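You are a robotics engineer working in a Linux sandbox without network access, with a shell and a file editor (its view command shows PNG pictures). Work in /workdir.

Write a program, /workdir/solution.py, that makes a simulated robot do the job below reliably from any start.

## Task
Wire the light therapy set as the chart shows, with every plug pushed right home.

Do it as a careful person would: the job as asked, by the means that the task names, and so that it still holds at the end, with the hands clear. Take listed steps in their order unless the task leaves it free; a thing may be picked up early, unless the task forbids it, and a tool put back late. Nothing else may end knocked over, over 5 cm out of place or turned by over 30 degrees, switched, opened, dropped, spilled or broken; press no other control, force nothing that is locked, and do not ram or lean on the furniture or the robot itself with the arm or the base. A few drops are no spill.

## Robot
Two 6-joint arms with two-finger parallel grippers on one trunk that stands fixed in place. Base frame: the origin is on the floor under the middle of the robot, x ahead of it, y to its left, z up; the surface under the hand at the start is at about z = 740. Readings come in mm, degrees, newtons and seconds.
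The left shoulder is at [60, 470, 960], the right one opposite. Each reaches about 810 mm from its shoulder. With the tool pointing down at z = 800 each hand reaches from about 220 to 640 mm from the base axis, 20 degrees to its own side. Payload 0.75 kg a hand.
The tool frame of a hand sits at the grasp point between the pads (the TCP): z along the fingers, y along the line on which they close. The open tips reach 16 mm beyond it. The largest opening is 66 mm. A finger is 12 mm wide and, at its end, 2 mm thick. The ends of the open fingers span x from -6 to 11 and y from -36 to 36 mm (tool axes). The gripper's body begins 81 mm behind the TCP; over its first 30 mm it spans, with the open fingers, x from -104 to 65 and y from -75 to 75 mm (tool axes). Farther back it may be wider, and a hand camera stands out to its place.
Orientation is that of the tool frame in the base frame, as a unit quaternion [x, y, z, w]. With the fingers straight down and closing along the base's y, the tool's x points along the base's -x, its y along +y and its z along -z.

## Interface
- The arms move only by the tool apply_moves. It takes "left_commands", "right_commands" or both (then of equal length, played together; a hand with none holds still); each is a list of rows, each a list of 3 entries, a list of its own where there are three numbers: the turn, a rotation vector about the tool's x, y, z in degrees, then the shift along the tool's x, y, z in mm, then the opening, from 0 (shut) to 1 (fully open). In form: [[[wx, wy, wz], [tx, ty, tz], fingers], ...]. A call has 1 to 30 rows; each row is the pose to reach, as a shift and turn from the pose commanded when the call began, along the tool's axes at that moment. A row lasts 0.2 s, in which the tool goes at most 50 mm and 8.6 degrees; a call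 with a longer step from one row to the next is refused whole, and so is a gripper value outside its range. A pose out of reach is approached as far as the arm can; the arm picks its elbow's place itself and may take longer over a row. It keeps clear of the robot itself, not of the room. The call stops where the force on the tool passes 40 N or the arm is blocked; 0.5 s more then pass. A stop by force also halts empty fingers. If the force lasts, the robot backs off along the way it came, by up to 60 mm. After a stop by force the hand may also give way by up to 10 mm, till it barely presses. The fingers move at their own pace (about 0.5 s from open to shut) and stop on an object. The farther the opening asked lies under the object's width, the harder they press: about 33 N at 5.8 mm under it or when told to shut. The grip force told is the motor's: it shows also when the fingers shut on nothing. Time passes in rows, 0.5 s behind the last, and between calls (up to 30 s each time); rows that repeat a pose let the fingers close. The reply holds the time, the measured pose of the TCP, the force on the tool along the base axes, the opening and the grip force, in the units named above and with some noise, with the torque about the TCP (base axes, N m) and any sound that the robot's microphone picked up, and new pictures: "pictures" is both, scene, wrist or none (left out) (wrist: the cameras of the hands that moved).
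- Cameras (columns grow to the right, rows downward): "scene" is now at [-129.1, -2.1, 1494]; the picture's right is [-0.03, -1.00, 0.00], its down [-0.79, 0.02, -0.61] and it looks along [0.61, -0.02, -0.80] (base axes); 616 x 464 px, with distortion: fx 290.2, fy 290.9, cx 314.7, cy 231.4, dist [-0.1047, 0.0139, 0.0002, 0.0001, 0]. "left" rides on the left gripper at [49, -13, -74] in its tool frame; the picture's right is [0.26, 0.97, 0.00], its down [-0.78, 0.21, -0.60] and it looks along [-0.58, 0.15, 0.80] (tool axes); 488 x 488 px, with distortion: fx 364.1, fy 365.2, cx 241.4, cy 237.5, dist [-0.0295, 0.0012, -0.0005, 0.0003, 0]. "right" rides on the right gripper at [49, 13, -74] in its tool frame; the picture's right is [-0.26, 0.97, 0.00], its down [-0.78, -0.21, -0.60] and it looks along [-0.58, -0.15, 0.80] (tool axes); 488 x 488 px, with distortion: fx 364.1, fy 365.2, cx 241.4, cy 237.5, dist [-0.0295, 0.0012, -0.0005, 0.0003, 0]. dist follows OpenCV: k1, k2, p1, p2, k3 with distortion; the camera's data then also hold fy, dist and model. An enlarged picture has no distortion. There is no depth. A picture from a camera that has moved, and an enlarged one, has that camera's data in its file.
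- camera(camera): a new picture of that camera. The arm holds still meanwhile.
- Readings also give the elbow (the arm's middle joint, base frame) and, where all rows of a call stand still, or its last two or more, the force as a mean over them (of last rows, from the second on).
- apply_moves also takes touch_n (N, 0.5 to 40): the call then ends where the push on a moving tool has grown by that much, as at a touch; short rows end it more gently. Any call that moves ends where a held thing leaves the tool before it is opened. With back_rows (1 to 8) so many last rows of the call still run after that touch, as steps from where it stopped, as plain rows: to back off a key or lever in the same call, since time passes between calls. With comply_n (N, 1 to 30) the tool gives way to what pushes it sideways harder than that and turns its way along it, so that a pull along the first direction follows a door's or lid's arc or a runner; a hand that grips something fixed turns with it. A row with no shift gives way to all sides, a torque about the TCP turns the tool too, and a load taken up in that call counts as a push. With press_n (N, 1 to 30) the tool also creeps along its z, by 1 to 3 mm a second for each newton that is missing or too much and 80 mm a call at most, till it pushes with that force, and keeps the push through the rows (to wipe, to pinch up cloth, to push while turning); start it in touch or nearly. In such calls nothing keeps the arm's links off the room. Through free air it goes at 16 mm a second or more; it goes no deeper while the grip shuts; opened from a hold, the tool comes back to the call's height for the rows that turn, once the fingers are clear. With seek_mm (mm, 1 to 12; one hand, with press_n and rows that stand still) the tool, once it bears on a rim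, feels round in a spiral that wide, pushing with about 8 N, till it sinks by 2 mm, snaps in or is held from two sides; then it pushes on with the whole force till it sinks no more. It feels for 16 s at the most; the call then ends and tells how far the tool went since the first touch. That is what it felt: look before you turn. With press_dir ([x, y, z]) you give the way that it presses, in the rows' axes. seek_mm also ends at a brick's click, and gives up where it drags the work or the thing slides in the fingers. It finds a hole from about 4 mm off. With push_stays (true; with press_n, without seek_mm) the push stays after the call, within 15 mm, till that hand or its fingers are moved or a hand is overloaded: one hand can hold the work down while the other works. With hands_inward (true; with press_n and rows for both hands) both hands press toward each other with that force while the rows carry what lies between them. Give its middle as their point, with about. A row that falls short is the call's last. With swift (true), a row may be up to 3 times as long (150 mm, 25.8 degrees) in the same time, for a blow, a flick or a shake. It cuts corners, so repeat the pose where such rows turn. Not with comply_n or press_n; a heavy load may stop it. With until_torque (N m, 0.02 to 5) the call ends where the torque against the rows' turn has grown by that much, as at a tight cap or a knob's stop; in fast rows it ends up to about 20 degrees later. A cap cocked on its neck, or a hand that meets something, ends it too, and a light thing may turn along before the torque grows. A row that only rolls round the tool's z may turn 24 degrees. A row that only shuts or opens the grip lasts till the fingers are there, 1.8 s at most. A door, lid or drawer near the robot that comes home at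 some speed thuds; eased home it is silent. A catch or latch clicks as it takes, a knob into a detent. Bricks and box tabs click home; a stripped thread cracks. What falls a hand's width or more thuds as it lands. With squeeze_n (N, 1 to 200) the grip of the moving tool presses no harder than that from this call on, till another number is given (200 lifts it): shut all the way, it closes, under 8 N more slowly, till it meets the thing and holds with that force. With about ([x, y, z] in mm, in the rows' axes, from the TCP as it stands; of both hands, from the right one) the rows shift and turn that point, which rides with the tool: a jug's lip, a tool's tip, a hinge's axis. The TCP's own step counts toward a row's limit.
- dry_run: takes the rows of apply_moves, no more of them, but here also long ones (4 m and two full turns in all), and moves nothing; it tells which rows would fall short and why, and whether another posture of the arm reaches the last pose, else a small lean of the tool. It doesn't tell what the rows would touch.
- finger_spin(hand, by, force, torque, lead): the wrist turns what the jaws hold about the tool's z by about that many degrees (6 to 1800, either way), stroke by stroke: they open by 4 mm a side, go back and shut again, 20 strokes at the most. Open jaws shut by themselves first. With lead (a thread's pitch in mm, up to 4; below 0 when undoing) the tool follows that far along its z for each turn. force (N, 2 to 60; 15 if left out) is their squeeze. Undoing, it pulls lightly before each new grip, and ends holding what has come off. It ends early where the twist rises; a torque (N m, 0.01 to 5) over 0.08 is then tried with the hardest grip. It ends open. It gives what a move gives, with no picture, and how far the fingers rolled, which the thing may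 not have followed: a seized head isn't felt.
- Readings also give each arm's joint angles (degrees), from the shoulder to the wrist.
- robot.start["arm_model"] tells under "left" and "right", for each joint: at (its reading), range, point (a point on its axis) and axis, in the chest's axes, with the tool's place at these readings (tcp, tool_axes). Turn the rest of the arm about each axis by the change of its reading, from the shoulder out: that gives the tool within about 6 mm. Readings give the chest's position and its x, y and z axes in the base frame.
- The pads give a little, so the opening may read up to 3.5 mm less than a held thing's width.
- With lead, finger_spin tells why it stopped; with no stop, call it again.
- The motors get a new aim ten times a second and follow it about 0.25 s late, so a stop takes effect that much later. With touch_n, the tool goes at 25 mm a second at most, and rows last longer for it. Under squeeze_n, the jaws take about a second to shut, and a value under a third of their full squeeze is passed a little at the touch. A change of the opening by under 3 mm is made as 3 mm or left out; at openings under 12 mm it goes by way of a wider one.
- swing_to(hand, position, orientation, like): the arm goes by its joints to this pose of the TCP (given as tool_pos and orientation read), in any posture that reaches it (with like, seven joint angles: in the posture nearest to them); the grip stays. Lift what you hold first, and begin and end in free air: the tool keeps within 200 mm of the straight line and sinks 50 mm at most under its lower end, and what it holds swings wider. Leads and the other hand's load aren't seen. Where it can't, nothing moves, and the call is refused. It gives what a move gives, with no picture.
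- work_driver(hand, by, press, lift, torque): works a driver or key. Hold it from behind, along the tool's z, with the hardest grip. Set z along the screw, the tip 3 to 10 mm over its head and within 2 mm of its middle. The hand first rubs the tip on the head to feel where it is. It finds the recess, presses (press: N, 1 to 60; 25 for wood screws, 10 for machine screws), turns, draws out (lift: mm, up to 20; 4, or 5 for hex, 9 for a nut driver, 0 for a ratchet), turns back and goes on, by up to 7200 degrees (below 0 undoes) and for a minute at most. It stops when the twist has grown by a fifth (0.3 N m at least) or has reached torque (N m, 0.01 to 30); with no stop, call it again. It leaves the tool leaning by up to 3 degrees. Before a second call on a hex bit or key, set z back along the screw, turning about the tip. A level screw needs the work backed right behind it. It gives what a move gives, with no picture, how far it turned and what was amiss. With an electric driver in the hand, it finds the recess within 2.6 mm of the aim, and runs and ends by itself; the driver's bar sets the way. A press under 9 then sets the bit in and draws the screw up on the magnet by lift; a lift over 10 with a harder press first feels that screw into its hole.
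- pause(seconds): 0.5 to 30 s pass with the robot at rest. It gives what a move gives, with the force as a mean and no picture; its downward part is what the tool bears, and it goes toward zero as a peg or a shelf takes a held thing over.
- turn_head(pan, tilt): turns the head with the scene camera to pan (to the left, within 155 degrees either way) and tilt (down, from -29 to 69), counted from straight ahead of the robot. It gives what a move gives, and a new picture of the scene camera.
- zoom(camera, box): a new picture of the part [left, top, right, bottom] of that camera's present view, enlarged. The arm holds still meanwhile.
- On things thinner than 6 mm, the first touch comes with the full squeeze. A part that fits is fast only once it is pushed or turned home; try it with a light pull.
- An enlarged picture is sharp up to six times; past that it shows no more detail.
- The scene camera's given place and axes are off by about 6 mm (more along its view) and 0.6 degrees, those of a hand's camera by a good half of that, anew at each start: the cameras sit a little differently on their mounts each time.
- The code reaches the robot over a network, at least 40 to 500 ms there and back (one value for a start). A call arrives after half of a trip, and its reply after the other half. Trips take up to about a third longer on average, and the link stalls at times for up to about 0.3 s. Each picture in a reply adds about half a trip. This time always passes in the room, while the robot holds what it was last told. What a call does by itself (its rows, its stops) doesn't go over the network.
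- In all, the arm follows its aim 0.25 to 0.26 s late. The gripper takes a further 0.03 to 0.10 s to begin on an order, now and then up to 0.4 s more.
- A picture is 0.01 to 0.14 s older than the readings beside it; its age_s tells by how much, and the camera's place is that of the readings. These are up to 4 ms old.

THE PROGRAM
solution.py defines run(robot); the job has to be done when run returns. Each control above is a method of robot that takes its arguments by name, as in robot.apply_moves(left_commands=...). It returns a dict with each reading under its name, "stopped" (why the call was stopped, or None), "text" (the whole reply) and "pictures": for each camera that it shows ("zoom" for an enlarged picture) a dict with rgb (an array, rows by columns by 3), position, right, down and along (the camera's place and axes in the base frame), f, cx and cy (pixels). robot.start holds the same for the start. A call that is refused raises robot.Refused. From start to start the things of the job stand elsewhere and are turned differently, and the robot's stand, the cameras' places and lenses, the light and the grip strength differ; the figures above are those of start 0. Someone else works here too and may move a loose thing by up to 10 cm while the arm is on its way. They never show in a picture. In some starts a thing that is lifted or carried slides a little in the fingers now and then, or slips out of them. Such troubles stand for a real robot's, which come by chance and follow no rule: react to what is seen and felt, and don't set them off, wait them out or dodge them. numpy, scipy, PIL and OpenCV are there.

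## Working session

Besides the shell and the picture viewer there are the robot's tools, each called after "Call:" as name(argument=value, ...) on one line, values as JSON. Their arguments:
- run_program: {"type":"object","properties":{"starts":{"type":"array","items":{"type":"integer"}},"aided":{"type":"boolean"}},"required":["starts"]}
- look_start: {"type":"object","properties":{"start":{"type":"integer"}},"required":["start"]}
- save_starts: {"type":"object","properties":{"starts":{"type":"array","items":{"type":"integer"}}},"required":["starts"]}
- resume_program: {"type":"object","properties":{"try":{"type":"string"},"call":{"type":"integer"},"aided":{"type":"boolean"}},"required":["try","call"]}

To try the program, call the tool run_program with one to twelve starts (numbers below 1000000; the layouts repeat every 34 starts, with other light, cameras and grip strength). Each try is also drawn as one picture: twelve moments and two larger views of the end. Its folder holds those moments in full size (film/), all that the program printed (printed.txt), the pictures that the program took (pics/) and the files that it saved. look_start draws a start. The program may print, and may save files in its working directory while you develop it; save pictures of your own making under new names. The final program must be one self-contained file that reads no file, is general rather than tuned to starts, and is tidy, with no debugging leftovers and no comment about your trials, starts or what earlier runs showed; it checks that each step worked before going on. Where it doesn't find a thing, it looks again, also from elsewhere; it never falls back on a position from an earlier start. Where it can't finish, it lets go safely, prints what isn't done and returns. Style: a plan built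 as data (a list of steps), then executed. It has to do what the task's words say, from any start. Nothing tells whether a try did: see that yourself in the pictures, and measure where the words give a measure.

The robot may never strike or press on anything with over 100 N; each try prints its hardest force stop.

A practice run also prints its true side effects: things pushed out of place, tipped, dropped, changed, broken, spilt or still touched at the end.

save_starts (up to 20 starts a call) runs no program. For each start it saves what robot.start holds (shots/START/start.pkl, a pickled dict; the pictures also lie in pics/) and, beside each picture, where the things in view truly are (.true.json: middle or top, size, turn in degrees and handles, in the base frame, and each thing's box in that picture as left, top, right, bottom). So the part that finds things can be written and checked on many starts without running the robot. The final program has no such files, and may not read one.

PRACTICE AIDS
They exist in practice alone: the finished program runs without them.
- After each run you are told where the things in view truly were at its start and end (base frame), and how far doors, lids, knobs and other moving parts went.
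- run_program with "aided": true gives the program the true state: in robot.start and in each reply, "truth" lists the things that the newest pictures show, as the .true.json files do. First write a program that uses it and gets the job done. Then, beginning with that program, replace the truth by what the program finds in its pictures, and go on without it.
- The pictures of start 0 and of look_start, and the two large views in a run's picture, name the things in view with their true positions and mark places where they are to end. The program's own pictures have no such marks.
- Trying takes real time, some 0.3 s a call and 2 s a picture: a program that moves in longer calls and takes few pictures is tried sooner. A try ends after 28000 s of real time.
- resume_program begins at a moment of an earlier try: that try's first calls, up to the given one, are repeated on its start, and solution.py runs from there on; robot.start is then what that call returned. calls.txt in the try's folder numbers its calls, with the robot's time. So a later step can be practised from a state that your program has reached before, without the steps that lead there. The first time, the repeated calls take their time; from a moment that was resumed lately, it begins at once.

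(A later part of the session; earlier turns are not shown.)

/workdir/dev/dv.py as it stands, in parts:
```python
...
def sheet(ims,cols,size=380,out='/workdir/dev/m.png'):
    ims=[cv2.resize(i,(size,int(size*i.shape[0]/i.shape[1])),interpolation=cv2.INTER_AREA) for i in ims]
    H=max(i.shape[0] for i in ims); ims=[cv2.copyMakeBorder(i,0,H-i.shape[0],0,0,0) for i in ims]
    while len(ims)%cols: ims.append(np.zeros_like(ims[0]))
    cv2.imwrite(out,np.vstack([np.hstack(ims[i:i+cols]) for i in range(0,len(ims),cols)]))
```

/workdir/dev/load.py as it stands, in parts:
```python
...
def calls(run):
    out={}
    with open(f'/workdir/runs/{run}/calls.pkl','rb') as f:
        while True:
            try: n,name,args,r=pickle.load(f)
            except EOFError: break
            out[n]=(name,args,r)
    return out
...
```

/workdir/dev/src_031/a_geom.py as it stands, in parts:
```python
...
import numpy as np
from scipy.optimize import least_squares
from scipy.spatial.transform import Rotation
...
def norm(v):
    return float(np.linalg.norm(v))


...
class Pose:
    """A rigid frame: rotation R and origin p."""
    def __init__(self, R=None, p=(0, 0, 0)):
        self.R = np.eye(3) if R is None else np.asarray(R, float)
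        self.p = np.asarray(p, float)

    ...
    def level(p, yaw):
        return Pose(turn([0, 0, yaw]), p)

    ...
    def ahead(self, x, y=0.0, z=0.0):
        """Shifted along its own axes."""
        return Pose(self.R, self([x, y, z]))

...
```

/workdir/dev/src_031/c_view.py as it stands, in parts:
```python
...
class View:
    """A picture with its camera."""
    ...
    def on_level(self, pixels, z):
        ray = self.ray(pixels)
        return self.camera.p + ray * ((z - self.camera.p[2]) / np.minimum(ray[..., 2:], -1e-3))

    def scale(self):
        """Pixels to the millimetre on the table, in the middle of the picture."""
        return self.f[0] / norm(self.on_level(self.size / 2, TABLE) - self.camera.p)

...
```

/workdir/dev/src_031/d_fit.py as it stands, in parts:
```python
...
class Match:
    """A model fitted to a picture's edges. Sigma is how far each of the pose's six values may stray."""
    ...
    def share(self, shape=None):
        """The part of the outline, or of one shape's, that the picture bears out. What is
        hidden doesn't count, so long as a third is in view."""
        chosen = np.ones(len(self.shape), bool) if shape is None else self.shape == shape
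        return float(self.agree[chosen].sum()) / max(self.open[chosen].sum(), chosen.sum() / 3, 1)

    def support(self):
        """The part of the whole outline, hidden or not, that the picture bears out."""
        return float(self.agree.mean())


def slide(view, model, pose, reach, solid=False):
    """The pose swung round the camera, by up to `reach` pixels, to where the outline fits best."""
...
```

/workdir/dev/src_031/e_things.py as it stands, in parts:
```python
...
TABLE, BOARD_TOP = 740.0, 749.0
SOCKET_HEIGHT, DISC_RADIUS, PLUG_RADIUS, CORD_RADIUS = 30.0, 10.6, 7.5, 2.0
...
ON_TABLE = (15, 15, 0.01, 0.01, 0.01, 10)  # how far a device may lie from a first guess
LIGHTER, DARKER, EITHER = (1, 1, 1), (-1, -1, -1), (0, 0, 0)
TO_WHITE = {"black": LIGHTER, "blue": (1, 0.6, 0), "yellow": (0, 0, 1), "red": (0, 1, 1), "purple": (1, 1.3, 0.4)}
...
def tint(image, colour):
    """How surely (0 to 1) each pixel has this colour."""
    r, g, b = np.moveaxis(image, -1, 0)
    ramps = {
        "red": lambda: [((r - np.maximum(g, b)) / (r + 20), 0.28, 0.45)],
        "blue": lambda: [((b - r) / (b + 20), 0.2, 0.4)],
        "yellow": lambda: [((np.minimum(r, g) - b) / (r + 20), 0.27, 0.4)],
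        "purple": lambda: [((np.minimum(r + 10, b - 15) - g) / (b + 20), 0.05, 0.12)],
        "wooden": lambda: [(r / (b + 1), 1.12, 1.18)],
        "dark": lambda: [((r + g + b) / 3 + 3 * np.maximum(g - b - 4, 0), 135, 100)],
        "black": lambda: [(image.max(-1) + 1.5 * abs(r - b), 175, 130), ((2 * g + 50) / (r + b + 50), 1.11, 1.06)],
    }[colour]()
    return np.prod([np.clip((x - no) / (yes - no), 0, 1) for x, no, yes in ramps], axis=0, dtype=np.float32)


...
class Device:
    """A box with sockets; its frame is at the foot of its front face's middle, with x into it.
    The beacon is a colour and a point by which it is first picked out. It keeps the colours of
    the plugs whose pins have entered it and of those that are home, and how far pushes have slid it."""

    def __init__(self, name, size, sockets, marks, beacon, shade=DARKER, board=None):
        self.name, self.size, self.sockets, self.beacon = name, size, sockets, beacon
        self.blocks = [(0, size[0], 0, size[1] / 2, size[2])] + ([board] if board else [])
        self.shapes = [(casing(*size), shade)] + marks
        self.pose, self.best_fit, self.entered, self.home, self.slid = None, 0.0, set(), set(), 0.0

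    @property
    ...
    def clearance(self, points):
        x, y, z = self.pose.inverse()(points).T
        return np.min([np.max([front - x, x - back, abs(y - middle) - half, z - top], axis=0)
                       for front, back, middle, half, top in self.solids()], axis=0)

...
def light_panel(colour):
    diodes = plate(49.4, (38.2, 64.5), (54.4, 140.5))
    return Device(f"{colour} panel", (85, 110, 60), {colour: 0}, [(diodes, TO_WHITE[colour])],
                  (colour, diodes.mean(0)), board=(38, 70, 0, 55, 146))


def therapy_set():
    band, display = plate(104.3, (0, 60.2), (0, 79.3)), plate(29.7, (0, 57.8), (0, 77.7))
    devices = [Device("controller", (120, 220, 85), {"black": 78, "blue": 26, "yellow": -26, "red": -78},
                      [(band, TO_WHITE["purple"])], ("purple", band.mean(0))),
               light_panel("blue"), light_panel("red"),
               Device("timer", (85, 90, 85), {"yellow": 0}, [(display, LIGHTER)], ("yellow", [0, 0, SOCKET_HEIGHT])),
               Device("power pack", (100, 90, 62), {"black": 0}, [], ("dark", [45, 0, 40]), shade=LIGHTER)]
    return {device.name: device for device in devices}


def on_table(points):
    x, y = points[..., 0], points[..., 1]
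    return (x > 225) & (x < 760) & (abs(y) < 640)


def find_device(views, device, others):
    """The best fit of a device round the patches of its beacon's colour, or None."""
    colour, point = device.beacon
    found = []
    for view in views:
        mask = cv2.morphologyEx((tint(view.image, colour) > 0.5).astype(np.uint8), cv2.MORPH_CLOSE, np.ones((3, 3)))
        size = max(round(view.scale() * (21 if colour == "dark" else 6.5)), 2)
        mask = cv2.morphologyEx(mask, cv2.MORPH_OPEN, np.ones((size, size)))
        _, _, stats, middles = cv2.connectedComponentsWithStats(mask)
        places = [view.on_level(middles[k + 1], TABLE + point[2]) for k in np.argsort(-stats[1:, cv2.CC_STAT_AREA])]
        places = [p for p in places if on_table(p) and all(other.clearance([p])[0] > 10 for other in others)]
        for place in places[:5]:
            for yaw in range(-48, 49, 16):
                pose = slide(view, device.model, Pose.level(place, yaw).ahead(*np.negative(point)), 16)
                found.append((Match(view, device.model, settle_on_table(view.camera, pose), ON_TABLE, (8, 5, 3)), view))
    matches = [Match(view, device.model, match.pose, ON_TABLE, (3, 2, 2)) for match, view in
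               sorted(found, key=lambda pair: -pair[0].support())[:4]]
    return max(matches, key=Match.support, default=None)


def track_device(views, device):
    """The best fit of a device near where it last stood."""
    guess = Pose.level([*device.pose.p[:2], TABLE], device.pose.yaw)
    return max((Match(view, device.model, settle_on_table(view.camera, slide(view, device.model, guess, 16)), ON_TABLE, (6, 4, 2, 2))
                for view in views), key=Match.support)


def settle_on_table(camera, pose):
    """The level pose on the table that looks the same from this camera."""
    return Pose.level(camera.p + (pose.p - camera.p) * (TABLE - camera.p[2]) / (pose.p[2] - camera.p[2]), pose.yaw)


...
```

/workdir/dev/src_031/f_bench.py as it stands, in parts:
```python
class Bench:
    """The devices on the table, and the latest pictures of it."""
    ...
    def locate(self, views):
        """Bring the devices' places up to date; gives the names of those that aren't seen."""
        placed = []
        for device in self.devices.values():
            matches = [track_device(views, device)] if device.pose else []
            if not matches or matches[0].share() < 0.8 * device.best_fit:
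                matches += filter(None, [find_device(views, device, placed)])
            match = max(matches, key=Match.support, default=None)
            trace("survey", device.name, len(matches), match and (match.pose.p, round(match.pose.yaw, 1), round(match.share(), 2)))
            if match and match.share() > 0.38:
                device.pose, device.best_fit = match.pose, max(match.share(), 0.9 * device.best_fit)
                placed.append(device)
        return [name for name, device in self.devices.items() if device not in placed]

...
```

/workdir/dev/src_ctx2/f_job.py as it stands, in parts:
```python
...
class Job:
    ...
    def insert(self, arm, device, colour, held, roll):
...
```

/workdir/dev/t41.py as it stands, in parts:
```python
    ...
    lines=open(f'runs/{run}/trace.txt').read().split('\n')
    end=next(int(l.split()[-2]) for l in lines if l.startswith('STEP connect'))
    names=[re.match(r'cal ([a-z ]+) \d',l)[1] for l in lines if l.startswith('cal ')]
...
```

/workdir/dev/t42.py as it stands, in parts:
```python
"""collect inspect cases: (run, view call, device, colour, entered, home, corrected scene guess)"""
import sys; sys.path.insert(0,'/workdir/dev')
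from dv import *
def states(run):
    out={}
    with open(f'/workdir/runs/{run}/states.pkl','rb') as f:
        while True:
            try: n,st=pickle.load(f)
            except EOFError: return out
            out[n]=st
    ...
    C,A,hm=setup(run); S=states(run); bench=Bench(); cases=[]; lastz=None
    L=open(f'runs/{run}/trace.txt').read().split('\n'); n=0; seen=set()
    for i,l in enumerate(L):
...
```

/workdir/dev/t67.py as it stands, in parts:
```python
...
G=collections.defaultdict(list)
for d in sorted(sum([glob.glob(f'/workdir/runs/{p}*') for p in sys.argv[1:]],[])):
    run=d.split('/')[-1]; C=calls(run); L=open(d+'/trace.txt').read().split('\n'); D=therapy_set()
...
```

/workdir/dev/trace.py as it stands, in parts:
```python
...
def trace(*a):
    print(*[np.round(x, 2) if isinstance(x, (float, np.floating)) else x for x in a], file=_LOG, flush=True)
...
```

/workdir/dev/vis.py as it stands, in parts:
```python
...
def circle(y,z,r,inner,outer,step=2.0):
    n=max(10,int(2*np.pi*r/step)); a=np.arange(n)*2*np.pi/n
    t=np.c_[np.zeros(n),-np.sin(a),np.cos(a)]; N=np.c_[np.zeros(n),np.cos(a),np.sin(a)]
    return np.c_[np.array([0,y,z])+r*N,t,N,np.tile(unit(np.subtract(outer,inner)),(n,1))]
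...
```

View /tmp/m.png

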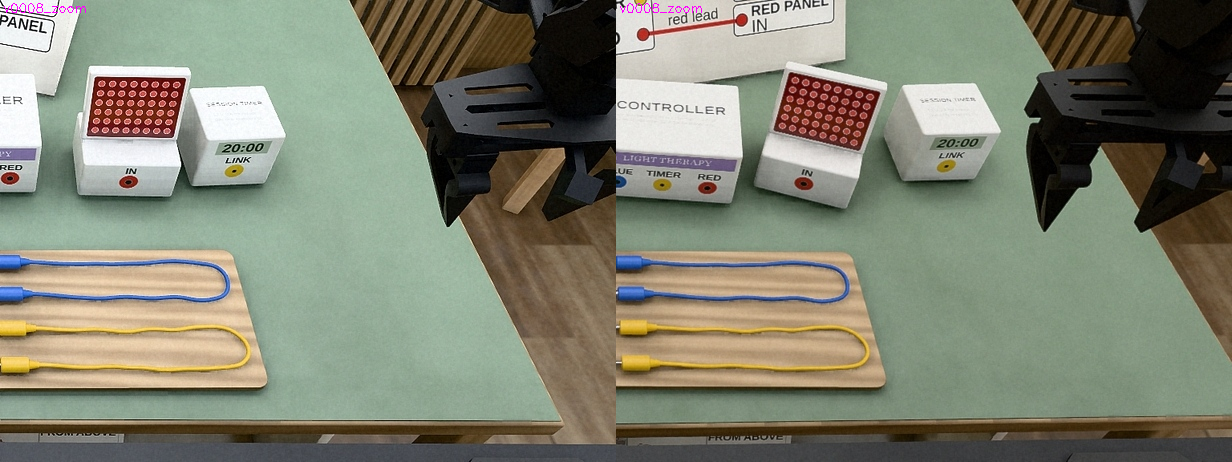

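```bash
cd /workdir && python3 - <<'E'
import re
p='src/e_things.py'; s=open(p).read()
old=s[s.index('def find_device'):s.index('def track_device')]
new='''def patches(view, colour, least):
    """The middles of the patches of one colour that are at least so many millimetres thick, thickest first."""
    mask = cv2.morphologyEx((tint(view.image, colour) > 0.5).astype(np.uint8), cv2.MORPH_CLOSE, np.ones((5, 5)))
    size = max(round(view.scale() * least), 2)
    mask = cv2.morphologyEx(mask, cv2.MORPH_OPEN, np.ones((size, size)))
    count, labels, _, middles = cv2.connectedComponentsWithStats(mask)
    depth = cv2.distanceTransform(mask, cv2.DIST_L2, 3)
    return [middles[k] for k in sorted(range(1, count), key=lambda k: -depth[labels == k].max())]


def find_device(views, device, others):
    """The best fit of a device round the patches of its beacon's colour, or None."""
    colour, point = device.beacon
    found = []
    for view in views:
        places = [view.on_level(middle, TABLE + point[2]) for middle in patches(view, colour, 21 if colour == "dark" else 6.5)]
        places = [p for p in places if on_table(p) and all(other.clearance([p])[0] > 10 for other in others)]
        for place in places[:12]:
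            for yaw in range(-48, 49, 16):
                pose = slide(view, device.model, Pose.level(place, yaw).ahead(*np.negative(point)), 16)
                found.append((Match(view, device.model, settle_on_table(view.camera, pose), ON_TABLE, (8, 5, 3)), view))
    matches = [Match(view, device.model, match.pose, ON_TABLE, (3, 2, 2)) for match, view in
               sorted(found, key=lambda pair: -pair[0].support())[:4]]
    return max(matches, key=Match.support, default=None)


'''
open(p,'w').write(s.replace(old,new))
E
cat > dev/t73.py <<'E'
"""first-survey device finding on all saved runs"""
import sys,glob,time; sys.path.insert(0,'/workdir/dev')
from t42 import *
runs=sorted(os.path.basename(r) for p in sys.argv[1:] for r in glob.glob(f'/workdir/runs/{p}*'))
for run in runs:
    C=calls(run); z=[k for k in sorted(C) if C[k][0]=='zoom' and C[k][1]['camera']=='scene'][:3]
    vs=[View(pic(run,C,k)) for k in z]
    T=open(f'runs/{run}/trace.txt').read()
    ref={}
    if 'STEP connect' in T:
        for m in re.finditer(r'survey ([a-z ]+) \d \(array\(\[(.*?)\]\)',T[T.index('STEP connect'):][:2500]): ref.setdefault(m[1],np.array(eval(m[2])))
    b=Bench(); t=time.time(); miss=b.locate(vs); out=[]
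    for n,d in b.devices.items():
        rank=99
        if d.pose:
            c,pt=d.beacon
            for v in vs:
                pl=[v.on_level(m,TABLE+pt[2]) for m in patches(v,c,21 if c=='dark' else 6.5)]; pl=[p for p in pl if on_table(p)]
                r=[i for i,p in enumerate(pl) if norm(p-d.pose(pt))<30]
                if r: rank=min(rank,r[0])
        out.append(f"{d.best_fit:.2f}/{norm(d.pose.p-ref[n]) if d.pose and n in ref else -1:3.0f}/r{rank}")
    print(run[:3],run[9:].ljust(3),miss,*out,f'{time.time()-t:.0f}s',flush=True)
E
(python3 dev/t73.py 031 028 026 > /tmp/a.txt 2>&1 &); python3 dev/t73.py 023 019 018 > /tmp/b.txt 2>&1; sleep 20; cat /tmp/a.txt /tmp/b.txt
```

```text
026 35  [] 0.84/ 14/r0 0.80/ 13/r0 0.73/ 15/r0 0.83/ 18/r2 0.91/ 13/r0 13s
026 36  [] 0.77/  9/r0 0.69/ 12/r0 0.73/  6/r0 0.88/  5/r0 0.61/ 17/r0 13s
026 37  [] 0.49/ 52/r1 0.62/ 19/r0 0.64/ 15/r0 0.80/ 15/r2 0.70/ 21/r0 14s
026 38  [] 0.64/ 19/r0 0.65/ 23/r0 0.70/ 18/r0 0.71/ 17/r1 0.64/ 27/r0 10s
026 39  [] 0.85/  8/r0 0.72/  5/r0 0.64/ 13/r0 0.77/ 19/r2 0.88/  9/r0 11s
026 41  [] 0.81/ 24/r0 0.81/ 24/r0 0.78/ 25/r0 0.85/ 26/r0 0.75/ 26/r0 11s
026 43  [] 0.89/ 15/r0 0.79/ 17/r0 0.80/ 14/r0 0.75/ 14/r0 0.90/ 19/r0 12s
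026 49  [] 0.75/ 15/r0 0.68/ 18/r0 0.80/ 13/r0 0.85/ 13/r0 0.71/ 22/r0 13s
026 51  [] 0.75/  6/r0 0.60/  4/r0 0.67/  8/r0 0.86/  9/r1 0.82/  2/r0 14s
026 61  [] 0.88/ 10/r0 0.79/ 10/r0 0.81/ 11/r0 0.86/ 12/r0 0.83/ 10/r0 12s
026 93  [] 0.80/  9/r2 0.78/ 10/r0 0.76/  7/r0 0.80/  7/r0 0.83/ 11/r0 14s
026 97  [] 0.69/ 14/r0 0.65/ 14/r0 0.64/ 17/r0 0.76/ 19/r2 0.75/ 15/r0 10s
028 100 [] 0.64/ 18/r0 0.57/ 15/r0 0.55/ 23/r0 0.72/ 27/r2 0.49/ 17/r0 10s
028 127 [] 0.83/ 16/r0 0.76/ 15/r0 0.73/ 18/r0 0.87/ 20/r0 0.85/ 15/r0 14s
028 40  [] 0.88/ 12/r0 0.77/ 12/r0 0.68/ 14/r0 0.89/ 16/r2 0.87/ 12/r0 12s
028 44  [] 0.81/ 10/r0 0.69/ 11/r0 0.76/  8/r0 0.88/  7/r2 0.76/ 14/r0 13s
028 45  [] 0.61/  9/r0 0.59/  6/r0 0.56/ 15/r0 0.65/ 20/r2 0.72/  3/r0 14s
028 53  [] 0.66/ 18/r0 0.68/ 21/r0 0.70/ 17/r0 0.68/ 16/r3 0.67/ 21/r0 10s
028 70  [] 0.80/  4/r0 0.70/  3/r0 0.71/  6/r0 0.90/  7/r0 0.75/  5/r0 11s
028 72  [] 0.80/ 11/r0 0.73/ 13/r0 0.77/ 10/r0 0.83/ 10/r0 0.86/ 16/r0 10s
028 75  [] 0.88/  3/r0 0.79/  2/r0 0.79/  4/r0 0.85/  5/r0 0.85/  2/r0 13s
028 83  [] 0.83/ 18/r0 0.81/ 21/r0 0.75/ 17/r0 0.83/ 16/r0 0.82/ 24/r0 14s
028 85  [] 0.91/  6/r0 0.76/  9/r0 0.81/  5/r0 0.84/  7/r2 0.88/ 12/r0 12s
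028 88  [] 0.60/ 12/r0 0.51/ 11/r0 0.47/ 17/r0 0.57/ 20/r1 0.71/ 11/r0 12s
031 117 [] 0.57/ 28/r0 0.45/ 28/r0 0.52/ 31/r0 0.53/ 33/r2 0.54/ 30/r0 12s
031 134 [] 0.93/ 10/r0 0.83/  7/r0 0.82/ 14/r0 0.87/ 16/r2 0.91/  6/r0 10s
031 48  [] 0.39/ 63/r0 0.74/  5/r0 0.78/  5/r0 0.88/  6/r2 0.84/  7/r0 16s
031 50  [] 0.65/ 18/r1 0.59/ 21/r0 0.64/ 19/r0 0.76/ 19/r0 0.59/ 24/r0 10s
031 52  [] 0.86/ 16/r1 0.66/ 22/r0 0.78/ 11/r0 0.87/  7/r0 0.66/ 27/r0 14s
031 55  [] 0.55/ 49/r2 0.76/  3/r0 0.69/  7/r0 0.86/  8/r1 0.85/  1/r0 14s
031 62  [] 0.89/  7/r0 0.75/  7/r0 0.71/  8/r0 0.89/  9/r0 0.90/  7/r0 9s
031 67  [] 0.70/ 16/r0 0.65/ 19/r0 0.72/ 16/r0 0.82/ 15/r2 0.60/ 22/r0 12s
031 68  [] 0.59/  7/r3 0.52/ 13/r0 0.59/  4/r0 0.60/  2/r2 0.54/ 16/r0 12s
031 80  [] 0.60/ 19/r0 0.60/ 18/r0 0.60/ 21/r0 0.55/ 22/r4 0.62/ 18/r0 14s
031 81  [] 0.82/ -1/r0 0.81/ -1/r0 0.76/ -1/r0 0.73/ -1/r5 0.90/ -1/r0 14s
031 92  [] 0.64/ 10/r1 0.61/ 12/r0 0.64/ 10/r0 0.60/  9/r2 0.71/ 12/r0 12s
018 13  [] 0.86/  0/r0 0.81/  1/r0 0.77/  1/r0 0.73/  0/r3 0.89/  0/r0 13s
018 16  [] 0.87/  0/r0 0.79/  1/r0 0.70/  2/r0 0.90/  0/r0 0.92/  0/r0 9s
018 18  [] 0.72/  0/r1 0.71/  1/r0 0.74/  1/r0 0.77/  0/r0 0.70/  0/r0 11s
018 20  [] 0.76/  0/r0 0.72/  1/r0 0.72/  1/r0 0.88/  0/r0 0.73/  0/r0 11s
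018 23  [] 0.64/  0/r0 0.59/  1/r0 0.60/  1/r0 0.61/  0/r3 0.66/  0/r0 10s
018 25  [] 0.79/  0/r99 0.69/  2/r0 0.72/  1/r0 0.87/  0/r0 0.77/  0/r0 15s
018 28  [] 0.79/  0/r0 0.68/  3/r0 0.66/  2/r0 0.87/  0/r4 0.80/  0/r0 10s
018 3   [] 0.71/  0/r3 0.75/  1/r0 0.65/  1/r0 0.66/  0/r3 0.87/  0/r0 13s
018 33  [] 0.83/  0/r0 0.73/  1/r0 0.73/  1/r0 0.84/  0/r2 0.75/  0/r0 12s
018 5   [] 0.65/  0/r0 0.69/  1/r0 0.57/  1/r0 0.53/  0/r2 0.80/  0/r0 16s
018 8   [] 0.81/  0/r0 0.75/  1/r0 0.74/  2/r0 0.84/  0/r2 0.66/  0/r0 11s
018 9   [] 0.82/  0/r0 0.78/  1/r0 0.76/  1/r0 0.68/  0/r0 0.89/  0/r0 13s
019 0   [] 0.83/ 15/r0 0.71/ 15/r0 0.76/ 16/r0 0.73/ 19/r2 0.85/ 16/r0 13s
019 10  [] 0.87/ 11/r0 0.76/ 13/r0 0.75/ 10/r0 0.88/  8/r4 0.80/ 16/r0 15s
019 11  [] 0.70/ 15/r0 0.76/ 17/r0 0.71/ 18/r0 0.68/ 19/r2 0.82/ 16/r0 10s
019 14  [] 0.83/ 13/r0 0.81/ 14/r0 0.78/ 13/r0 0.85/ 15/r2 0.82/ 15/r0 14s
019 15  [] 0.91/  7/r1 0.82/  7/r0 0.81/  7/r0 0.86/  8/r0 0.88/  8/r0 14s
019 17  [] 0.91/ 17/r2 0.79/ 17/r0 0.80/ 17/r0 0.86/ 19/r0 0.85/ 20/r0 12s
019 19  [] 0.42/115/r0 0.64/ 14/r0 0.70/ 11/r0 0.87/ 13/r3 0.73/ 17/r0 10s
019 2   [] 0.90/ 11/r0 0.78/ 11/r0 0.79/ 12/r0 0.88/ 13/r1 0.89/ 10/r0 10s
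019 21  [] 0.76/ 10/r0 0.64/ 16/r0 0.73/  5/r0 0.87/  3/r0 0.63/ 21/r0 10s
019 4   [] 0.61/ 14/r1 0.54/ 19/r0 0.58/ 12/r0 0.77/ 11/r0 0.55/ 25/r0 12s
019 6   [] 0.88/  2/r0 0.70/  4/r0 0.74/  2/r0 0.88/  1/r2 0.81/  5/r0 12s
019 7   [] 0.67/  6/r0 0.66/  7/r0 0.64/  7/r0 0.68/  7/r0 0.80/  8/r0 12s
023 42  [] 0.78/  3/r0 0.78/  5/r0 0.76/  2/r0 0.79/  3/r2 0.79/  7/r0 12s
023 47  [] 0.69/  9/r0 0.58/  9/r0 0.62/  9/r0 0.83/ 11/r2 0.61/ 13/r0 10s
023 54  [] 0.69/ 17/r0 0.70/ 15/r0 0.65/ 20/r0 0.75/ 23/r0 0.74/ 16/r0 8s
023 56  [] 0.88/ 20/r0 0.77/ 21/r0 0.75/ 20/r0 0.79/ 21/r1 0.84/ 24/r0 8s
023 57  [] 0.84/  3/r0 0.77/  3/r0 0.74/  5/r0 0.69/  5/r3 0.92/  2/r0 8s
023 58  [] 0.91/  7/r0 0.77/  8/r0 0.77/  7/r0 0.77/  8/r2 0.85/  9/r0 9s
023 59  [] 0.87/ 21/r10 0.80/ 21/r0 0.74/ 22/r0 0.87/ 23/r1 0.84/ 21/r0 18s
023 60  [] 0.66/ 24/r0 0.67/ 26/r0 0.65/ 25/r0 0.73/ 26/r0 0.72/ 27/r1 15s
023 63  [] 0.89/  6/r0 0.73/  9/r0 0.77/  6/r0 0.89/  5/r0 0.76/ 12/r0 12s
023 64  [] 0.69/  7/r0 0.64/  9/r0 0.69/  5/r0 0.84/  4/r1 0.69/ 13/r0 12s
023 65  [] 0.69/  6/r0 0.70/  7/r0 0.67/  7/r0 0.72/  8/r3 0.81/  7/r0 16s
023 66  [] 0.82/ 14/r0 0.79/ 14/r0 0.77/ 15/r0 0.78/ 17/r2 0.89/ 15/r0 11s
```

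```bash
cd /workdir && python3 - <<'E'
p='src/e_things.py'; s=open(p).read()
s=s.replace('''cv2.MORPH_CLOSE, np.ones((5, 5)))
    size = max(round(view.scale() * least), 2)
    mask = cv2.morphologyEx(mask, cv2.MORPH_OPEN, np.ones((size, size)))''','''cv2.MORPH_CLOSE, np.ones((3, 3)))
    size = max(round(view.scale() * least), 2)
    mask = cv2.morphologyEx(binary_fill_holes(mask).astype(np.uint8), cv2.MORPH_OPEN, np.ones((size, size)))''')
s=s.replace('''    """The best fit of a device round the patches of its beacon's colour, or None."""
    colour, point = device.beacon
    found = []
    for view in views:
''','''    """The best fit of a device round the patches of its beacons' colours, or None."""
    found = []
    for view, (colour, point) in itertools.product(views, device.beacons):
''')
s=s.replace('''    The beacon is a colour and a point by which it is first picked out. It keeps the colours of
    the plugs''','''    Its beacons are coloured points by which it is first picked out. It keeps the colours of
    the plugs''')
s=s.replace('def __init__(self, name, size, sockets, marks, beacon, shade','def __init__(self, name, size, sockets, marks, beacons, shade')
s=s.replace('self.name, self.size, self.sockets, self.beacon = name, size, sockets, beacon','self.name, self.size, self.sockets, self.beacons = name, size, sockets, beacons')
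s=s.replace('(colour, diodes.mean(0)), board','[(colour, diodes.mean(0))], board')
s=s.replace('''[(band, TO_WHITE["purple"])], ("purple", band.mean(0))),''','''[(band, TO_WHITE["purple"])],
                      [("purple", band.mean(0)), ("blue", [0, 26, SOCKET_HEIGHT]), ("red", [0, -78, SOCKET_HEIGHT])]),''')
s=s.replace('''("yellow", [0, 0, SOCKET_HEIGHT])),''','''[("yellow", [0, 0, SOCKET_HEIGHT])]),''')
s=s.replace('''("dark", [45, 0, 40]), shade''','''[("dark", [45, 0, 40])], shade''')
open(p,'w').write(s)
p='src/a_geom.py'; s=open(p).read()
s=s.replace('from scipy.optimize','from scipy.ndimage import binary_fill_holes\nfrom scipy.optimize'); open(p,'w').write(s)
p='dev/t73.py'; s=open(p).read()
s=s.replace('''        rank=99
        if d.pose:
            c,pt=d.beacon
''','''        ranks=[]
        for c,pt in d.beacons if d.pose else []:
            rank=99
''').replace('''                if r: rank=min(rank,r[0])
''','''                if r: rank=min(rank,r[0])
            ranks.append(str(rank))
''').replace('r{rank}',"r{','.join(ranks)}")
open(p,'w').write(s)
E
(python3 dev/t73.py 031 028 026 > /tmp/a.txt 2>&1 &); timeout 570 python3 dev/t73.py 023 019 018 > /tmp/b.txt 2>&1; cat /tmp/a.txt /tmp/b.txt | cut -c1-90
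```

```text
026 35  [] 0.84/ 14/r1,1,2 0.80/ 13/r0 0.73/ 15/r0 0.83/ 18/r2 0.91/ 13/r0 24s
026 36  [] 0.77/  9/r3,4,2 0.69/ 12/r0 0.73/  6/r0 0.88/  5/r0 0.61/ 17/r0 23s
026 37  [] 0.67/ 16/r5,4,2 0.62/ 19/r0 0.64/ 15/r0 0.80/ 15/r2 0.70/ 21/r0 21s
026 38  [] 0.64/ 19/r0,2,3 0.65/ 23/r0 0.70/ 18/r0 0.71/ 17/r0 0.63/ 27/r0 20s
026 39  [] 0.85/  8/r0,4,2 0.72/  5/r0 0.64/ 13/r0 0.77/ 19/r2 0.88/  9/r0 18s
026 41  [] 0.81/ 24/r99,4,2 0.81/ 24/r0 0.78/ 25/r0 0.85/ 26/r0 0.75/ 26/r0 20s
026 43  [] 0.89/ 15/r1,2,4 0.79/ 17/r0 0.80/ 14/r0 0.75/ 14/r0 0.90/ 19/r0 22s
026 49  [] 0.75/ 15/r1,4,1 0.68/ 18/r0 0.80/ 13/r0 0.85/ 13/r0 0.71/ 22/r0 22s
026 51  [] 0.75/  6/r1,4,2 0.60/  4/r0 0.67/  8/r0 0.86/  9/r2 0.82/  2/r0 20s
026 61  [] 0.88/ 10/r1,3,4 0.79/ 10/r0 0.81/ 11/r0 0.86/ 12/r0 0.83/ 10/r0 19s
026 93  [] 0.80/  9/r5,2,3 0.78/ 10/r0 0.76/  7/r0 0.80/  7/r0 0.83/ 11/r0 17s
026 97  [] 0.69/ 14/r0,5,2 0.65/ 14/r0 0.64/ 17/r0 0.76/ 19/r2 0.75/ 15/r0 16s
028 100 [] 0.64/ 18/r1,4,2 0.57/ 15/r0 0.55/ 23/r0 0.72/ 27/r2 0.49/ 17/r0 16s
028 127 [] 0.83/ 16/r1,4,3 0.76/ 15/r0 0.73/ 18/r0 0.87/ 20/r0 0.85/ 15/r0 20s
028 40  [] 0.88/ 12/r1,5,2 0.77/ 12/r0 0.68/ 14/r0 0.89/ 16/r2 0.87/ 12/r0 19s
028 44  [] 0.81/ 10/r0,3,1 0.69/ 11/r0 0.76/  8/r0 0.88/  7/r2 0.76/ 14/r0 20s
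028 45  [] 0.61/  9/r1,4,2 0.59/  6/r0 0.56/ 15/r0 0.65/ 20/r2 0.72/  3/r0 22s
028 53  [] 0.66/ 18/r1,2,2 0.68/ 21/r0 0.70/ 17/r0 0.68/ 16/r3 0.67/ 21/r0 18s
028 70  [] 0.80/  4/r99,4,4 0.70/  3/r0 0.71/  6/r0 0.90/  7/r0 0.75/  5/r0 20s
028 72  [] 0.80/ 11/r0,1,3 0.73/ 13/r0 0.77/ 10/r0 0.83/ 10/r0 0.86/ 16/r0 20s
028 75  [] 0.88/  3/r2,4,2 0.79/  2/r0 0.79/  4/r0 0.85/  5/r0 0.85/  2/r0 20s
028 83  [] 0.83/ 18/r99,4,3 0.81/ 21/r0 0.75/ 17/r0 0.83/ 16/r0 0.82/ 24/r0 21s
028 85  [] 0.91/  6/r0,4,1 0.76/  9/r0 0.81/  5/r0 0.84/  7/r2 0.88/ 12/r0 20s
028 88  [] 0.60/ 12/r99,4,3 0.51/ 11/r0 0.47/ 17/r0 0.57/ 20/r1 0.71/ 11/r0 22s
031 117 [] 0.57/ 28/r1,4,1 0.45/ 28/r0 0.52/ 31/r0 0.53/ 33/r2 0.54/ 30/r0 16s
031 134 [] 0.93/ 10/r1,5,2 0.83/  7/r0 0.82/ 14/r0 0.87/ 16/r2 0.91/  6/r0 18s
031 48  [] 0.87/  5/r99,4,1 0.74/  5/r0 0.78/  5/r0 0.88/  6/r2 0.84/  7/r0 23s
031 50  [] 0.65/ 18/r99,2,4 0.59/ 21/r0 0.64/ 19/r0 0.76/ 19/r0 0.59/ 24/r0 16s
018 13  [] 0.86/  0/r1,1,2 0.81/  1/r0 0.77/  1/r0 0.73/  0/r3 0.89/  0/r0 19s
018 16  [] 0.87/  0/r0,1,3 0.79/  1/r0 0.70/  2/r0 0.90/  0/r0 0.92/  0/r0 16s
018 18  [] 0.72/  0/r2,2,4 0.71/  1/r0 0.74/  1/r0 0.77/  0/r0 0.70/  0/r0 19s
018 20  [] 0.76/  0/r0,4,4 0.72/  1/r0 0.72/  1/r0 0.88/  0/r0 0.73/  0/r0 17s
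018 23  [] 0.64/  0/r0,2,2 0.59/  1/r0 0.60/  1/r0 0.61/  0/r3 0.66/  0/r0 15s
018 25  [] 0.79/  0/r4,2,4 0.69/  2/r0 0.72/  1/r0 0.87/  0/r0 0.77/  0/r0 19s
018 28  [] 0.79/  0/r0,4,2 0.68/  3/r0 0.66/  2/r0 0.87/  0/r4 0.80/  0/r0 17s
018 3   [] 0.71/  0/r5,4,2 0.75/  1/r0 0.65/  1/r0 0.66/  0/r3 0.87/  0/r0 23s
018 33  [] 0.83/  0/r0,1,2 0.73/  1/r0 0.73/  1/r0 0.84/  0/r2 0.75/  0/r0 20s
018 5   [] 0.65/  0/r2,4,2 0.69/  1/r0 0.57/  1/r0 0.53/  0/r2 0.80/  0/r0 23s
018 8   [] 0.81/  0/r0,2,2 0.75/  1/r0 0.74/  2/r0 0.84/  0/r2 0.66/  0/r0 16s
018 9   [] 0.82/  0/r0,2,4 0.78/  1/r0 0.76/  1/r0 0.68/  0/r0 0.89/  0/r0 18s
019 0   [] 0.83/ 15/r0,5,2 0.71/ 15/r0 0.76/ 16/r0 0.73/ 19/r2 0.85/ 16/r0 20s
019 10  [] 0.87/ 11/r0,3,2 0.76/ 13/r0 0.75/ 10/r0 0.88/  8/r4 0.80/ 16/r0 24s
019 11  [] 0.70/ 15/r0,4,2 0.76/ 17/r0 0.71/ 18/r0 0.68/ 19/r2 0.82/ 16/r0 17s
019 14  [] 0.83/ 13/r3,3,2 0.81/ 14/r0 0.78/ 13/r0 0.85/ 15/r2 0.82/ 15/r1 20s
019 15  [] 0.91/  7/r3,4,3 0.82/  7/r0 0.81/  7/r0 0.86/  8/r0 0.88/  8/r0 18s
019 17  [] 0.91/ 17/r4,4,3 0.79/ 17/r0 0.80/ 17/r0 0.86/ 19/r0 0.84/ 20/r0 19s
019 19  [] 0.81/ 11/r99,4,2 0.64/ 14/r0 0.70/ 11/r0 0.87/ 13/r3 0.73/ 17/r0 20s
019 2   [] 0.90/ 11/r99,3,2 0.78/ 11/r0 0.79/ 12/r0 0.88/ 13/r1 0.89/ 10/r0 17s
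019 21  [] 0.76/ 10/r1,4,2 0.64/ 16/r0 0.73/  5/r0 0.87/  3/r0 0.63/ 21/r0 19s
019 4   [] 0.60/ 15/r2,3,5 0.54/ 19/r0 0.58/ 12/r0 0.77/ 11/r0 0.55/ 25/r0 20s
019 6   [] 0.88/  2/r99,5,2 0.70/  4/r0 0.74/  2/r0 0.88/  1/r2 0.81/  5/r0 20s
019 7   [] 0.67/  6/r2,4,2 0.66/  7/r0 0.64/  7/r0 0.68/  7/r0 0.80/  8/r0 24s
023 42  [] 0.78/  3/r1,4,2 0.78/  5/r0 0.76/  2/r0 0.79/  3/r2 0.79/  7/r0 18s
023 47  [] 0.69/  9/r0,2,2 0.58/  9/r0 0.62/  9/r0 0.83/ 11/r2 0.57/ 13/r0 19s
023 54  [] 0.69/ 17/r2,5,2 0.70/ 15/r0 0.65/ 20/r0 0.75/ 23/r0 0.74/ 16/r0 18s
023 56  [] 0.88/ 20/r0,5,2 0.77/ 21/r0 0.75/ 20/r0 0.79/ 21/r1 0.84/ 24/r0 15s
023 57  [] 0.84/  3/r1,2,2 0.77/  3/r0 0.74/  5/r0 0.69/  5/r3 0.92/  2/r0 17s
023 58  [] 0.91/  7/r0,4,2 0.77/  8/r0 0.77/  7/r0 0.77/  8/r2 0.85/  9/r0 14s
```

```bash
cd /workdir && pkill -f t73; cat > dev/t74.py <<'E'
import sys; sys.path.insert(0,'/workdir/dev')
from t42 import *
ims=[]
for run in ['031_start48','019_start19','026_start41','023_start59']:
    C=calls(run); z=[k for k in sorted(C) if C[k][0]=='zoom' and C[k][1]['camera']=='scene'][1]
    v=View(pic(run,C,z)); t=tint(v.image,'purple')
    im=v.image[...,::-1].astype(np.uint8); m=im.copy(); m[t>.5]=(0,255,0)
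    ims+= [im[:260],m[:260]]
sheet(ims,2,616)
E
python3 dev/t74.py
```

```text
(no output)
```

View /workdir/dev/m.png

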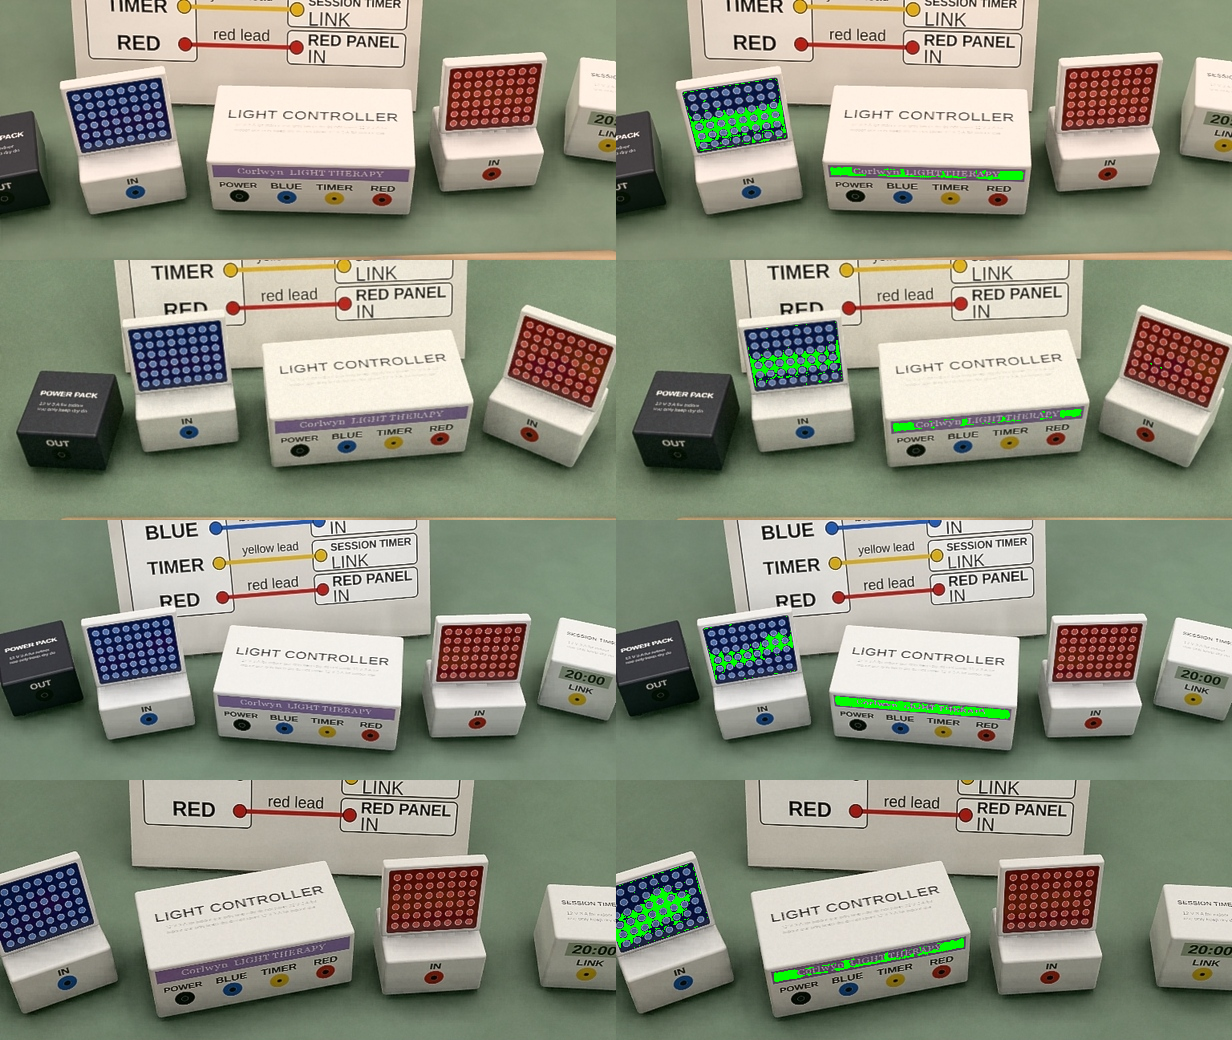

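```bash
cd /workdir && python3 - <<'E'
p='src/e_things.py'; s=open(p).read()
s=s.replace('''    devices = [Device("controller", (120, 220, 85), {"black": 78, "blue": 26, "yellow": -26, "red": -78},
                      [(band, TO_WHITE["purple"])],
                      [("purple", band.mean(0)), ("blue", [0, 26, SOCKET_HEIGHT]), ("red", [0, -78, SOCKET_HEIGHT])]),
''','''    devices = [Device("controller", (120, 220, 85), {"black": 78, "blue": 26, "yellow": -26, "red": -78},
                      [(band, TO_WHITE["purple"])], []),
''')
s=s.replace('''[(display, LIGHTER)], [("yellow", [0, 0, SOCKET_HEIGHT])]),''','''[(display, LIGHTER)], []),''')
s=s.replace('''        self.name, self.size, self.sockets, self.beacons = name, size, sockets, beacons
''','''        self.name, self.size, self.sockets = name, size, sockets
        self.beacons = beacons or [(colour, self.place(colour)) for colour in sockets if colour != "black"]
''')
s=s.replace('''    Its beacons are coloured points by which it is first picked out. It keeps the colours of
    the plugs whose pins have entered it and of those that are home, and how far pushes have slid it."""''','''    It is first picked out by its beacons (colour, point) or else by its sockets' discs. It keeps the colours
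    of the plugs whose pins have entered it and of those that are home, and how far pushes have slid it."""''')
s=s.replace('''        "purple": lambda: [((np.minimum(r + 10, b - 15) - g) / (b + 20), 0.05, 0.12)],
''','')
open(p,'w').write(s)
E
cat > dev/t75.py <<'E'
"""fresh device finding in the LAST survey of saved runs (plugs in)"""
import sys,glob,time; sys.path.insert(0,'/workdir/dev')
from t42 import *
runs=sorted(os.path.basename(r) for p in sys.argv[1:] for r in glob.glob(f'/workdir/runs/{p}*'))
for run in runs:
    C=calls(run); z=[k for k in sorted(C) if C[k][0]=='zoom' and C[k][1]['camera']=='scene'][-3:]
    S=states(run); st=S[max(k for k in S if k<z[0])]
    if run==runs[0]: print(st.keys())
    vs=[View(pic(run,C,k)) for k in z]
    if not st.get('head') is None:
        for v in vs: v.camera=v.camera*Pose(*st['head'])
    T=open(f'runs/{run}/trace.txt').read()
    ref={m[1]:np.array(eval(m[2])) for m in re.finditer(r'survey ([a-z ]+) \d \(array\(\[(.*?)\]\)',T)}
    b=Bench(); t=time.time()
    for k,d in b.devices.items(): d.entered,d.home=set(st['devices'][k][1]),set(st['devices'][k][2])
    miss=b.locate(vs); out=[]
    for n,d in b.devices.items():
        out.append(f"{d.best_fit:.2f}/{norm(d.pose.p-ref[n]) if d.pose and n in ref else -1:3.0f}")
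    print(run[:3],run[9:].ljust(3),miss,*out,f'{time.time()-t:.0f}s',flush=True)
E
grep -n "def dump" -A12 dev/trace.py
```

```text
24:def dump(job, step):
25-    st = dict(arms=[{k: getattr(a, k) for k in ("offsets", "mount", "bias", "friction", "aim", "aim_known", "opening")} for a in job.arms],
26-              devices={n: (d.pose and (d.pose.R, d.pose.p), d.entered, d.home) for n, d in job.bench.devices.items()}, handled=job.handled, head=(job.head_mount.R, job.head_mount.p), snaps=job.link.snaps,
27-              step=(step.action.__name__, step.arguments))
28-    with open("states.pkl", "ab") as f: pickle.dump((_N[0], st), f)
29-def resume(job, plan): return plan
```

```bash
cd /workdir && (timeout 560 python3 dev/t75.py 031 028 > /tmp/a.txt 2>&1 &); timeout 560 python3 dev/t73.py 031 019 > /tmp/b.txt 2>&1; cat /tmp/a.txt /tmp/b.txt | cut -c1-90
```

```text
dict_keys(['arms', 'devices', 'handled', 'head', 'snaps', 'step'])
028 100 [] 0.80/  0 0.76/  0 0.77/  0 0.84/  0 0.78/  0 18s
028 127 [] 0.79/  0 0.78/  0 0.77/  0 0.81/  0 0.75/  0 15s
028 40  [] 0.83/  0 0.75/  0 0.78/  0 0.84/  0 0.78/  0 11s
028 44  [] 0.85/  0 0.77/  0 0.80/  0 0.87/  0 0.77/  0 14s
028 45  [] 0.87/  0 0.80/  0 0.78/  0 0.85/  0 0.44/586 16s
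028 53  [] 0.88/  0 0.82/  0 0.82/  0 0.85/  0 0.82/  0 13s
028 70  [] 0.88/  0 0.80/  0 0.79/  0 0.88/  0 0.79/  0 16s
028 72  [] 0.88/  0 0.77/  0 0.81/  0 0.90/  0 0.76/  0 14s
028 75  [] 0.85/  0 0.80/  0 0.79/  0 0.83/  0 0.75/  0 12s
028 83  [] 0.87/  0 0.80/  0 0.80/  0 0.86/  0 0.79/  0 14s
028 85  [] 0.85/  0 0.79/  0 0.81/  0 0.85/  0 0.77/  0 15s
028 88  [] 0.86/  0 0.82/  0 0.83/  0 0.84/  0 0.80/  0 13s
031 117 [] 0.87/  0 0.82/  0 0.81/  0 0.84/  0 0.81/  0 16s
031 134 [] 0.88/  0 0.80/  0 0.79/  0 0.84/  0 0.79/  0 13s
031 48  [] 0.87/  0 0.81/  0 0.79/  0 0.87/  0 0.78/  0 16s
031 50  [] 0.84/  0 0.79/  0 0.80/  0 0.83/  0 0.80/  0 17s
031 52  [] 0.78/  0 0.76/  0 0.79/  0 0.84/  0 0.41/556 14s
031 55  [] 0.87/  0 0.80/  0 0.76/  0 0.84/  0 0.77/  0 13s
031 62  [] 0.87/  0 0.77/  0 0.78/  0 0.89/  0 0.82/  0 16s
031 67  [] 0.86/  0 0.79/  0 0.81/  0 0.86/  0 0.82/  0 12s
031 68  [] 0.87/  0 0.80/  0 0.80/  0 0.83/  0 0.84/  0 11s
031 80  [] 0.86/  0 0.82/  0 0.82/  0 0.74/  0 0.71/  0 18s
031 81  [] 0.82/  0 0.81/  0 0.76/  0 0.73/675 0.86/  0 23s
031 92  [] 0.84/  0 0.79/  0 0.79/  0 0.77/  0 0.81/  0 13s
019 0   [] 0.83/ 15/r5,2,2 0.71/ 15/r0 0.76/ 16/r0 0.73/ 19/r2 0.85/ 16/r0 30s
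019 10  [] 0.87/ 11/r3,3,2 0.76/ 13/r0 0.75/ 10/r0 0.88/  8/r4 0.80/ 16/r0 31s
019 11  [] 0.70/ 15/r4,2,2 0.76/ 17/r0 0.71/ 18/r0 0.68/ 19/r2 0.82/ 16/r0 22s
019 14  [] 0.83/ 13/r3,2,2 0.81/ 14/r0 0.78/ 13/r0 0.85/ 15/r2 0.82/ 15/r1 28s
019 15  [] 0.91/  7/r4,3,3 0.82/  7/r0 0.81/  7/r0 0.86/  8/r0 0.88/  8/r0 24s
019 17  [] 0.91/ 17/r4,3,3 0.79/ 17/r0 0.80/ 17/r0 0.86/ 19/r0 0.84/ 20/r0 24s
019 19  [] 0.81/ 11/r4,2,2 0.64/ 14/r0 0.70/ 11/r0 0.87/ 13/r3 0.73/ 17/r0 25s
019 2   [] 0.90/ 11/r3,3,2 0.78/ 11/r0 0.79/ 12/r0 0.88/ 13/r1 0.89/ 10/r0 22s
019 21  [] 0.76/ 10/r4,3,2 0.64/ 16/r0 0.73/  5/r0 0.87/  3/r0 0.63/ 21/r0 21s
019 4   [] 0.60/ 15/r3,3,5 0.54/ 19/r0 0.58/ 12/r0 0.77/ 11/r0 0.55/ 25/r0 23s
019 6   [] 0.88/  2/r5,2,2 0.70/  4/r0 0.74/  2/r0 0.88/  1/r2 0.81/  5/r0 25s
019 7   [] 0.67/  6/r4,3,2 0.66/  7/r0 0.64/  7/r0 0.68/  7/r0 0.80/  8/r0 28s
031 117 [] 0.57/ 28/r4,2,1 0.45/ 28/r0 0.52/ 31/r0 0.53/ 33/r2 0.54/ 30/r0 20s
031 134 [] 0.93/ 10/r5,2,2 0.83/  7/r0 0.82/ 14/r0 0.87/ 16/r2 0.91/  6/r0 19s
031 48  [] 0.87/  5/r4,3,1 0.74/  5/r0 0.78/  5/r0 0.88/  6/r2 0.84/  7/r0 25s
031 50  [] 0.65/ 18/r2,3,4 0.59/ 21/r0 0.64/ 19/r0 0.76/ 19/r0 0.59/ 24/r0 18s
031 52  [] 0.86/ 16/r2,0,5 0.66/ 22/r0 0.78/ 11/r0 0.87/  7/r0 0.66/ 27/r0 24s
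031 55  [] 0.83/  5/r3,3,3 0.76/  3/r0 0.69/  7/r0 0.86/  8/r0 0.85/  1/r0 24s
031 62  [] 0.89/  7/r5,3,2 0.75/  7/r0 0.71/  8/r0 0.89/  9/r0 0.90/  7/r0 20s
031 67  [] 0.70/ 16/r5,2,2 0.65/ 19/r0 0.72/ 16/r0 0.82/ 15/r2 0.60/ 22/r0 23s
031 68  [] 0.59/  7/r4,3,2 0.52/ 13/r0 0.59/  4/r0 0.60/  2/r2 0.54/ 16/r0 22s
031 80  [] 0.60/ 19/r4,2,1 0.60/ 18/r0 0.60/ 21/r0 0.55/ 22/r4 0.62/ 18/r0 27s
031 81  [] 0.82/ -1/r2,3,2 0.81/ -1/r0 0.76/ -1/r0 0.73/ -1/r5 0.90/ -1/r0 22s
```

```bash
cd /workdir && python3 - <<'E'
p='src/e_things.py'; s=open(p).read()
old=s[s.index('def patches'):s.index('def find_device')]
new='''def patches(view, colour, least):
    """The middles of the patches of one colour, small holes filled, that are at least so thick (mm), thickest first."""
    def thicker(mask, width):
        size = max(round(view.scale() * width), 2)
        return cv2.morphologyEx(mask, cv2.MORPH_OPEN, np.ones((size, size)))

    mask = cv2.morphologyEx((tint(view.image, colour) > 0.5).astype(np.uint8), cv2.MORPH_CLOSE, np.ones((3, 3)))
    filled = binary_fill_holes(mask).astype(np.uint8)
    mask = thicker(filled - thicker(filled - mask, 12), least)
    count, labels, _, middles = cv2.connectedComponentsWithStats(mask)
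    depth = cv2.distanceTransform(mask, cv2.DIST_L2, 3)
    return [middles[k] for k in sorted(range(1, count), key=lambda k: -depth[labels == k].max())]


'''
open(p,'w').write(s.replace(old,new))
p='src/f_bench.py'; s=open(p).read()
s=s.replace('''            if match and match.share() > 0.38:
''','''            if match and match.share() > max(0.38, *(0.6 * other.best_fit for other in self.devices.values())):
''')
open(p,'w').write(s)
E
cat > dev/t74.py <<'E'
import sys; sys.path.insert(0,'/workdir/dev')
from t42 import *
ims=[]
for run in ['028_start45','031_start52']:
    C=calls(run); z=[k for k in sorted(C) if C[k][0]=='zoom' and C[k][1]['camera']=='scene'][-3]
    v=View(pic(run,C,z)); t=tint(v.image,'dark')
    im=v.image[...,::-1].astype(np.uint8); m=im.copy(); m[t>.5]=(0,255,0)
    for q in patches(v,'dark',21): cv2.circle(m,tuple(q.astype(int)),4,(0,0,255),-1)
    ims+= [im,m]
sheet(ims,2,616)
E
python3 dev/t74.py; python3 dev/t75.py 028_start45 031_start52
```

```text
dict_keys(['arms', 'devices', 'handled', 'head', 'snaps', 'step'])
028 45  [] 0.87/  0 0.80/  0 0.78/  0 0.85/  0 0.80/  0 17s
031 52  [] 0.78/  0 0.76/  0 0.79/  0 0.84/  0 0.71/  0 14s
```

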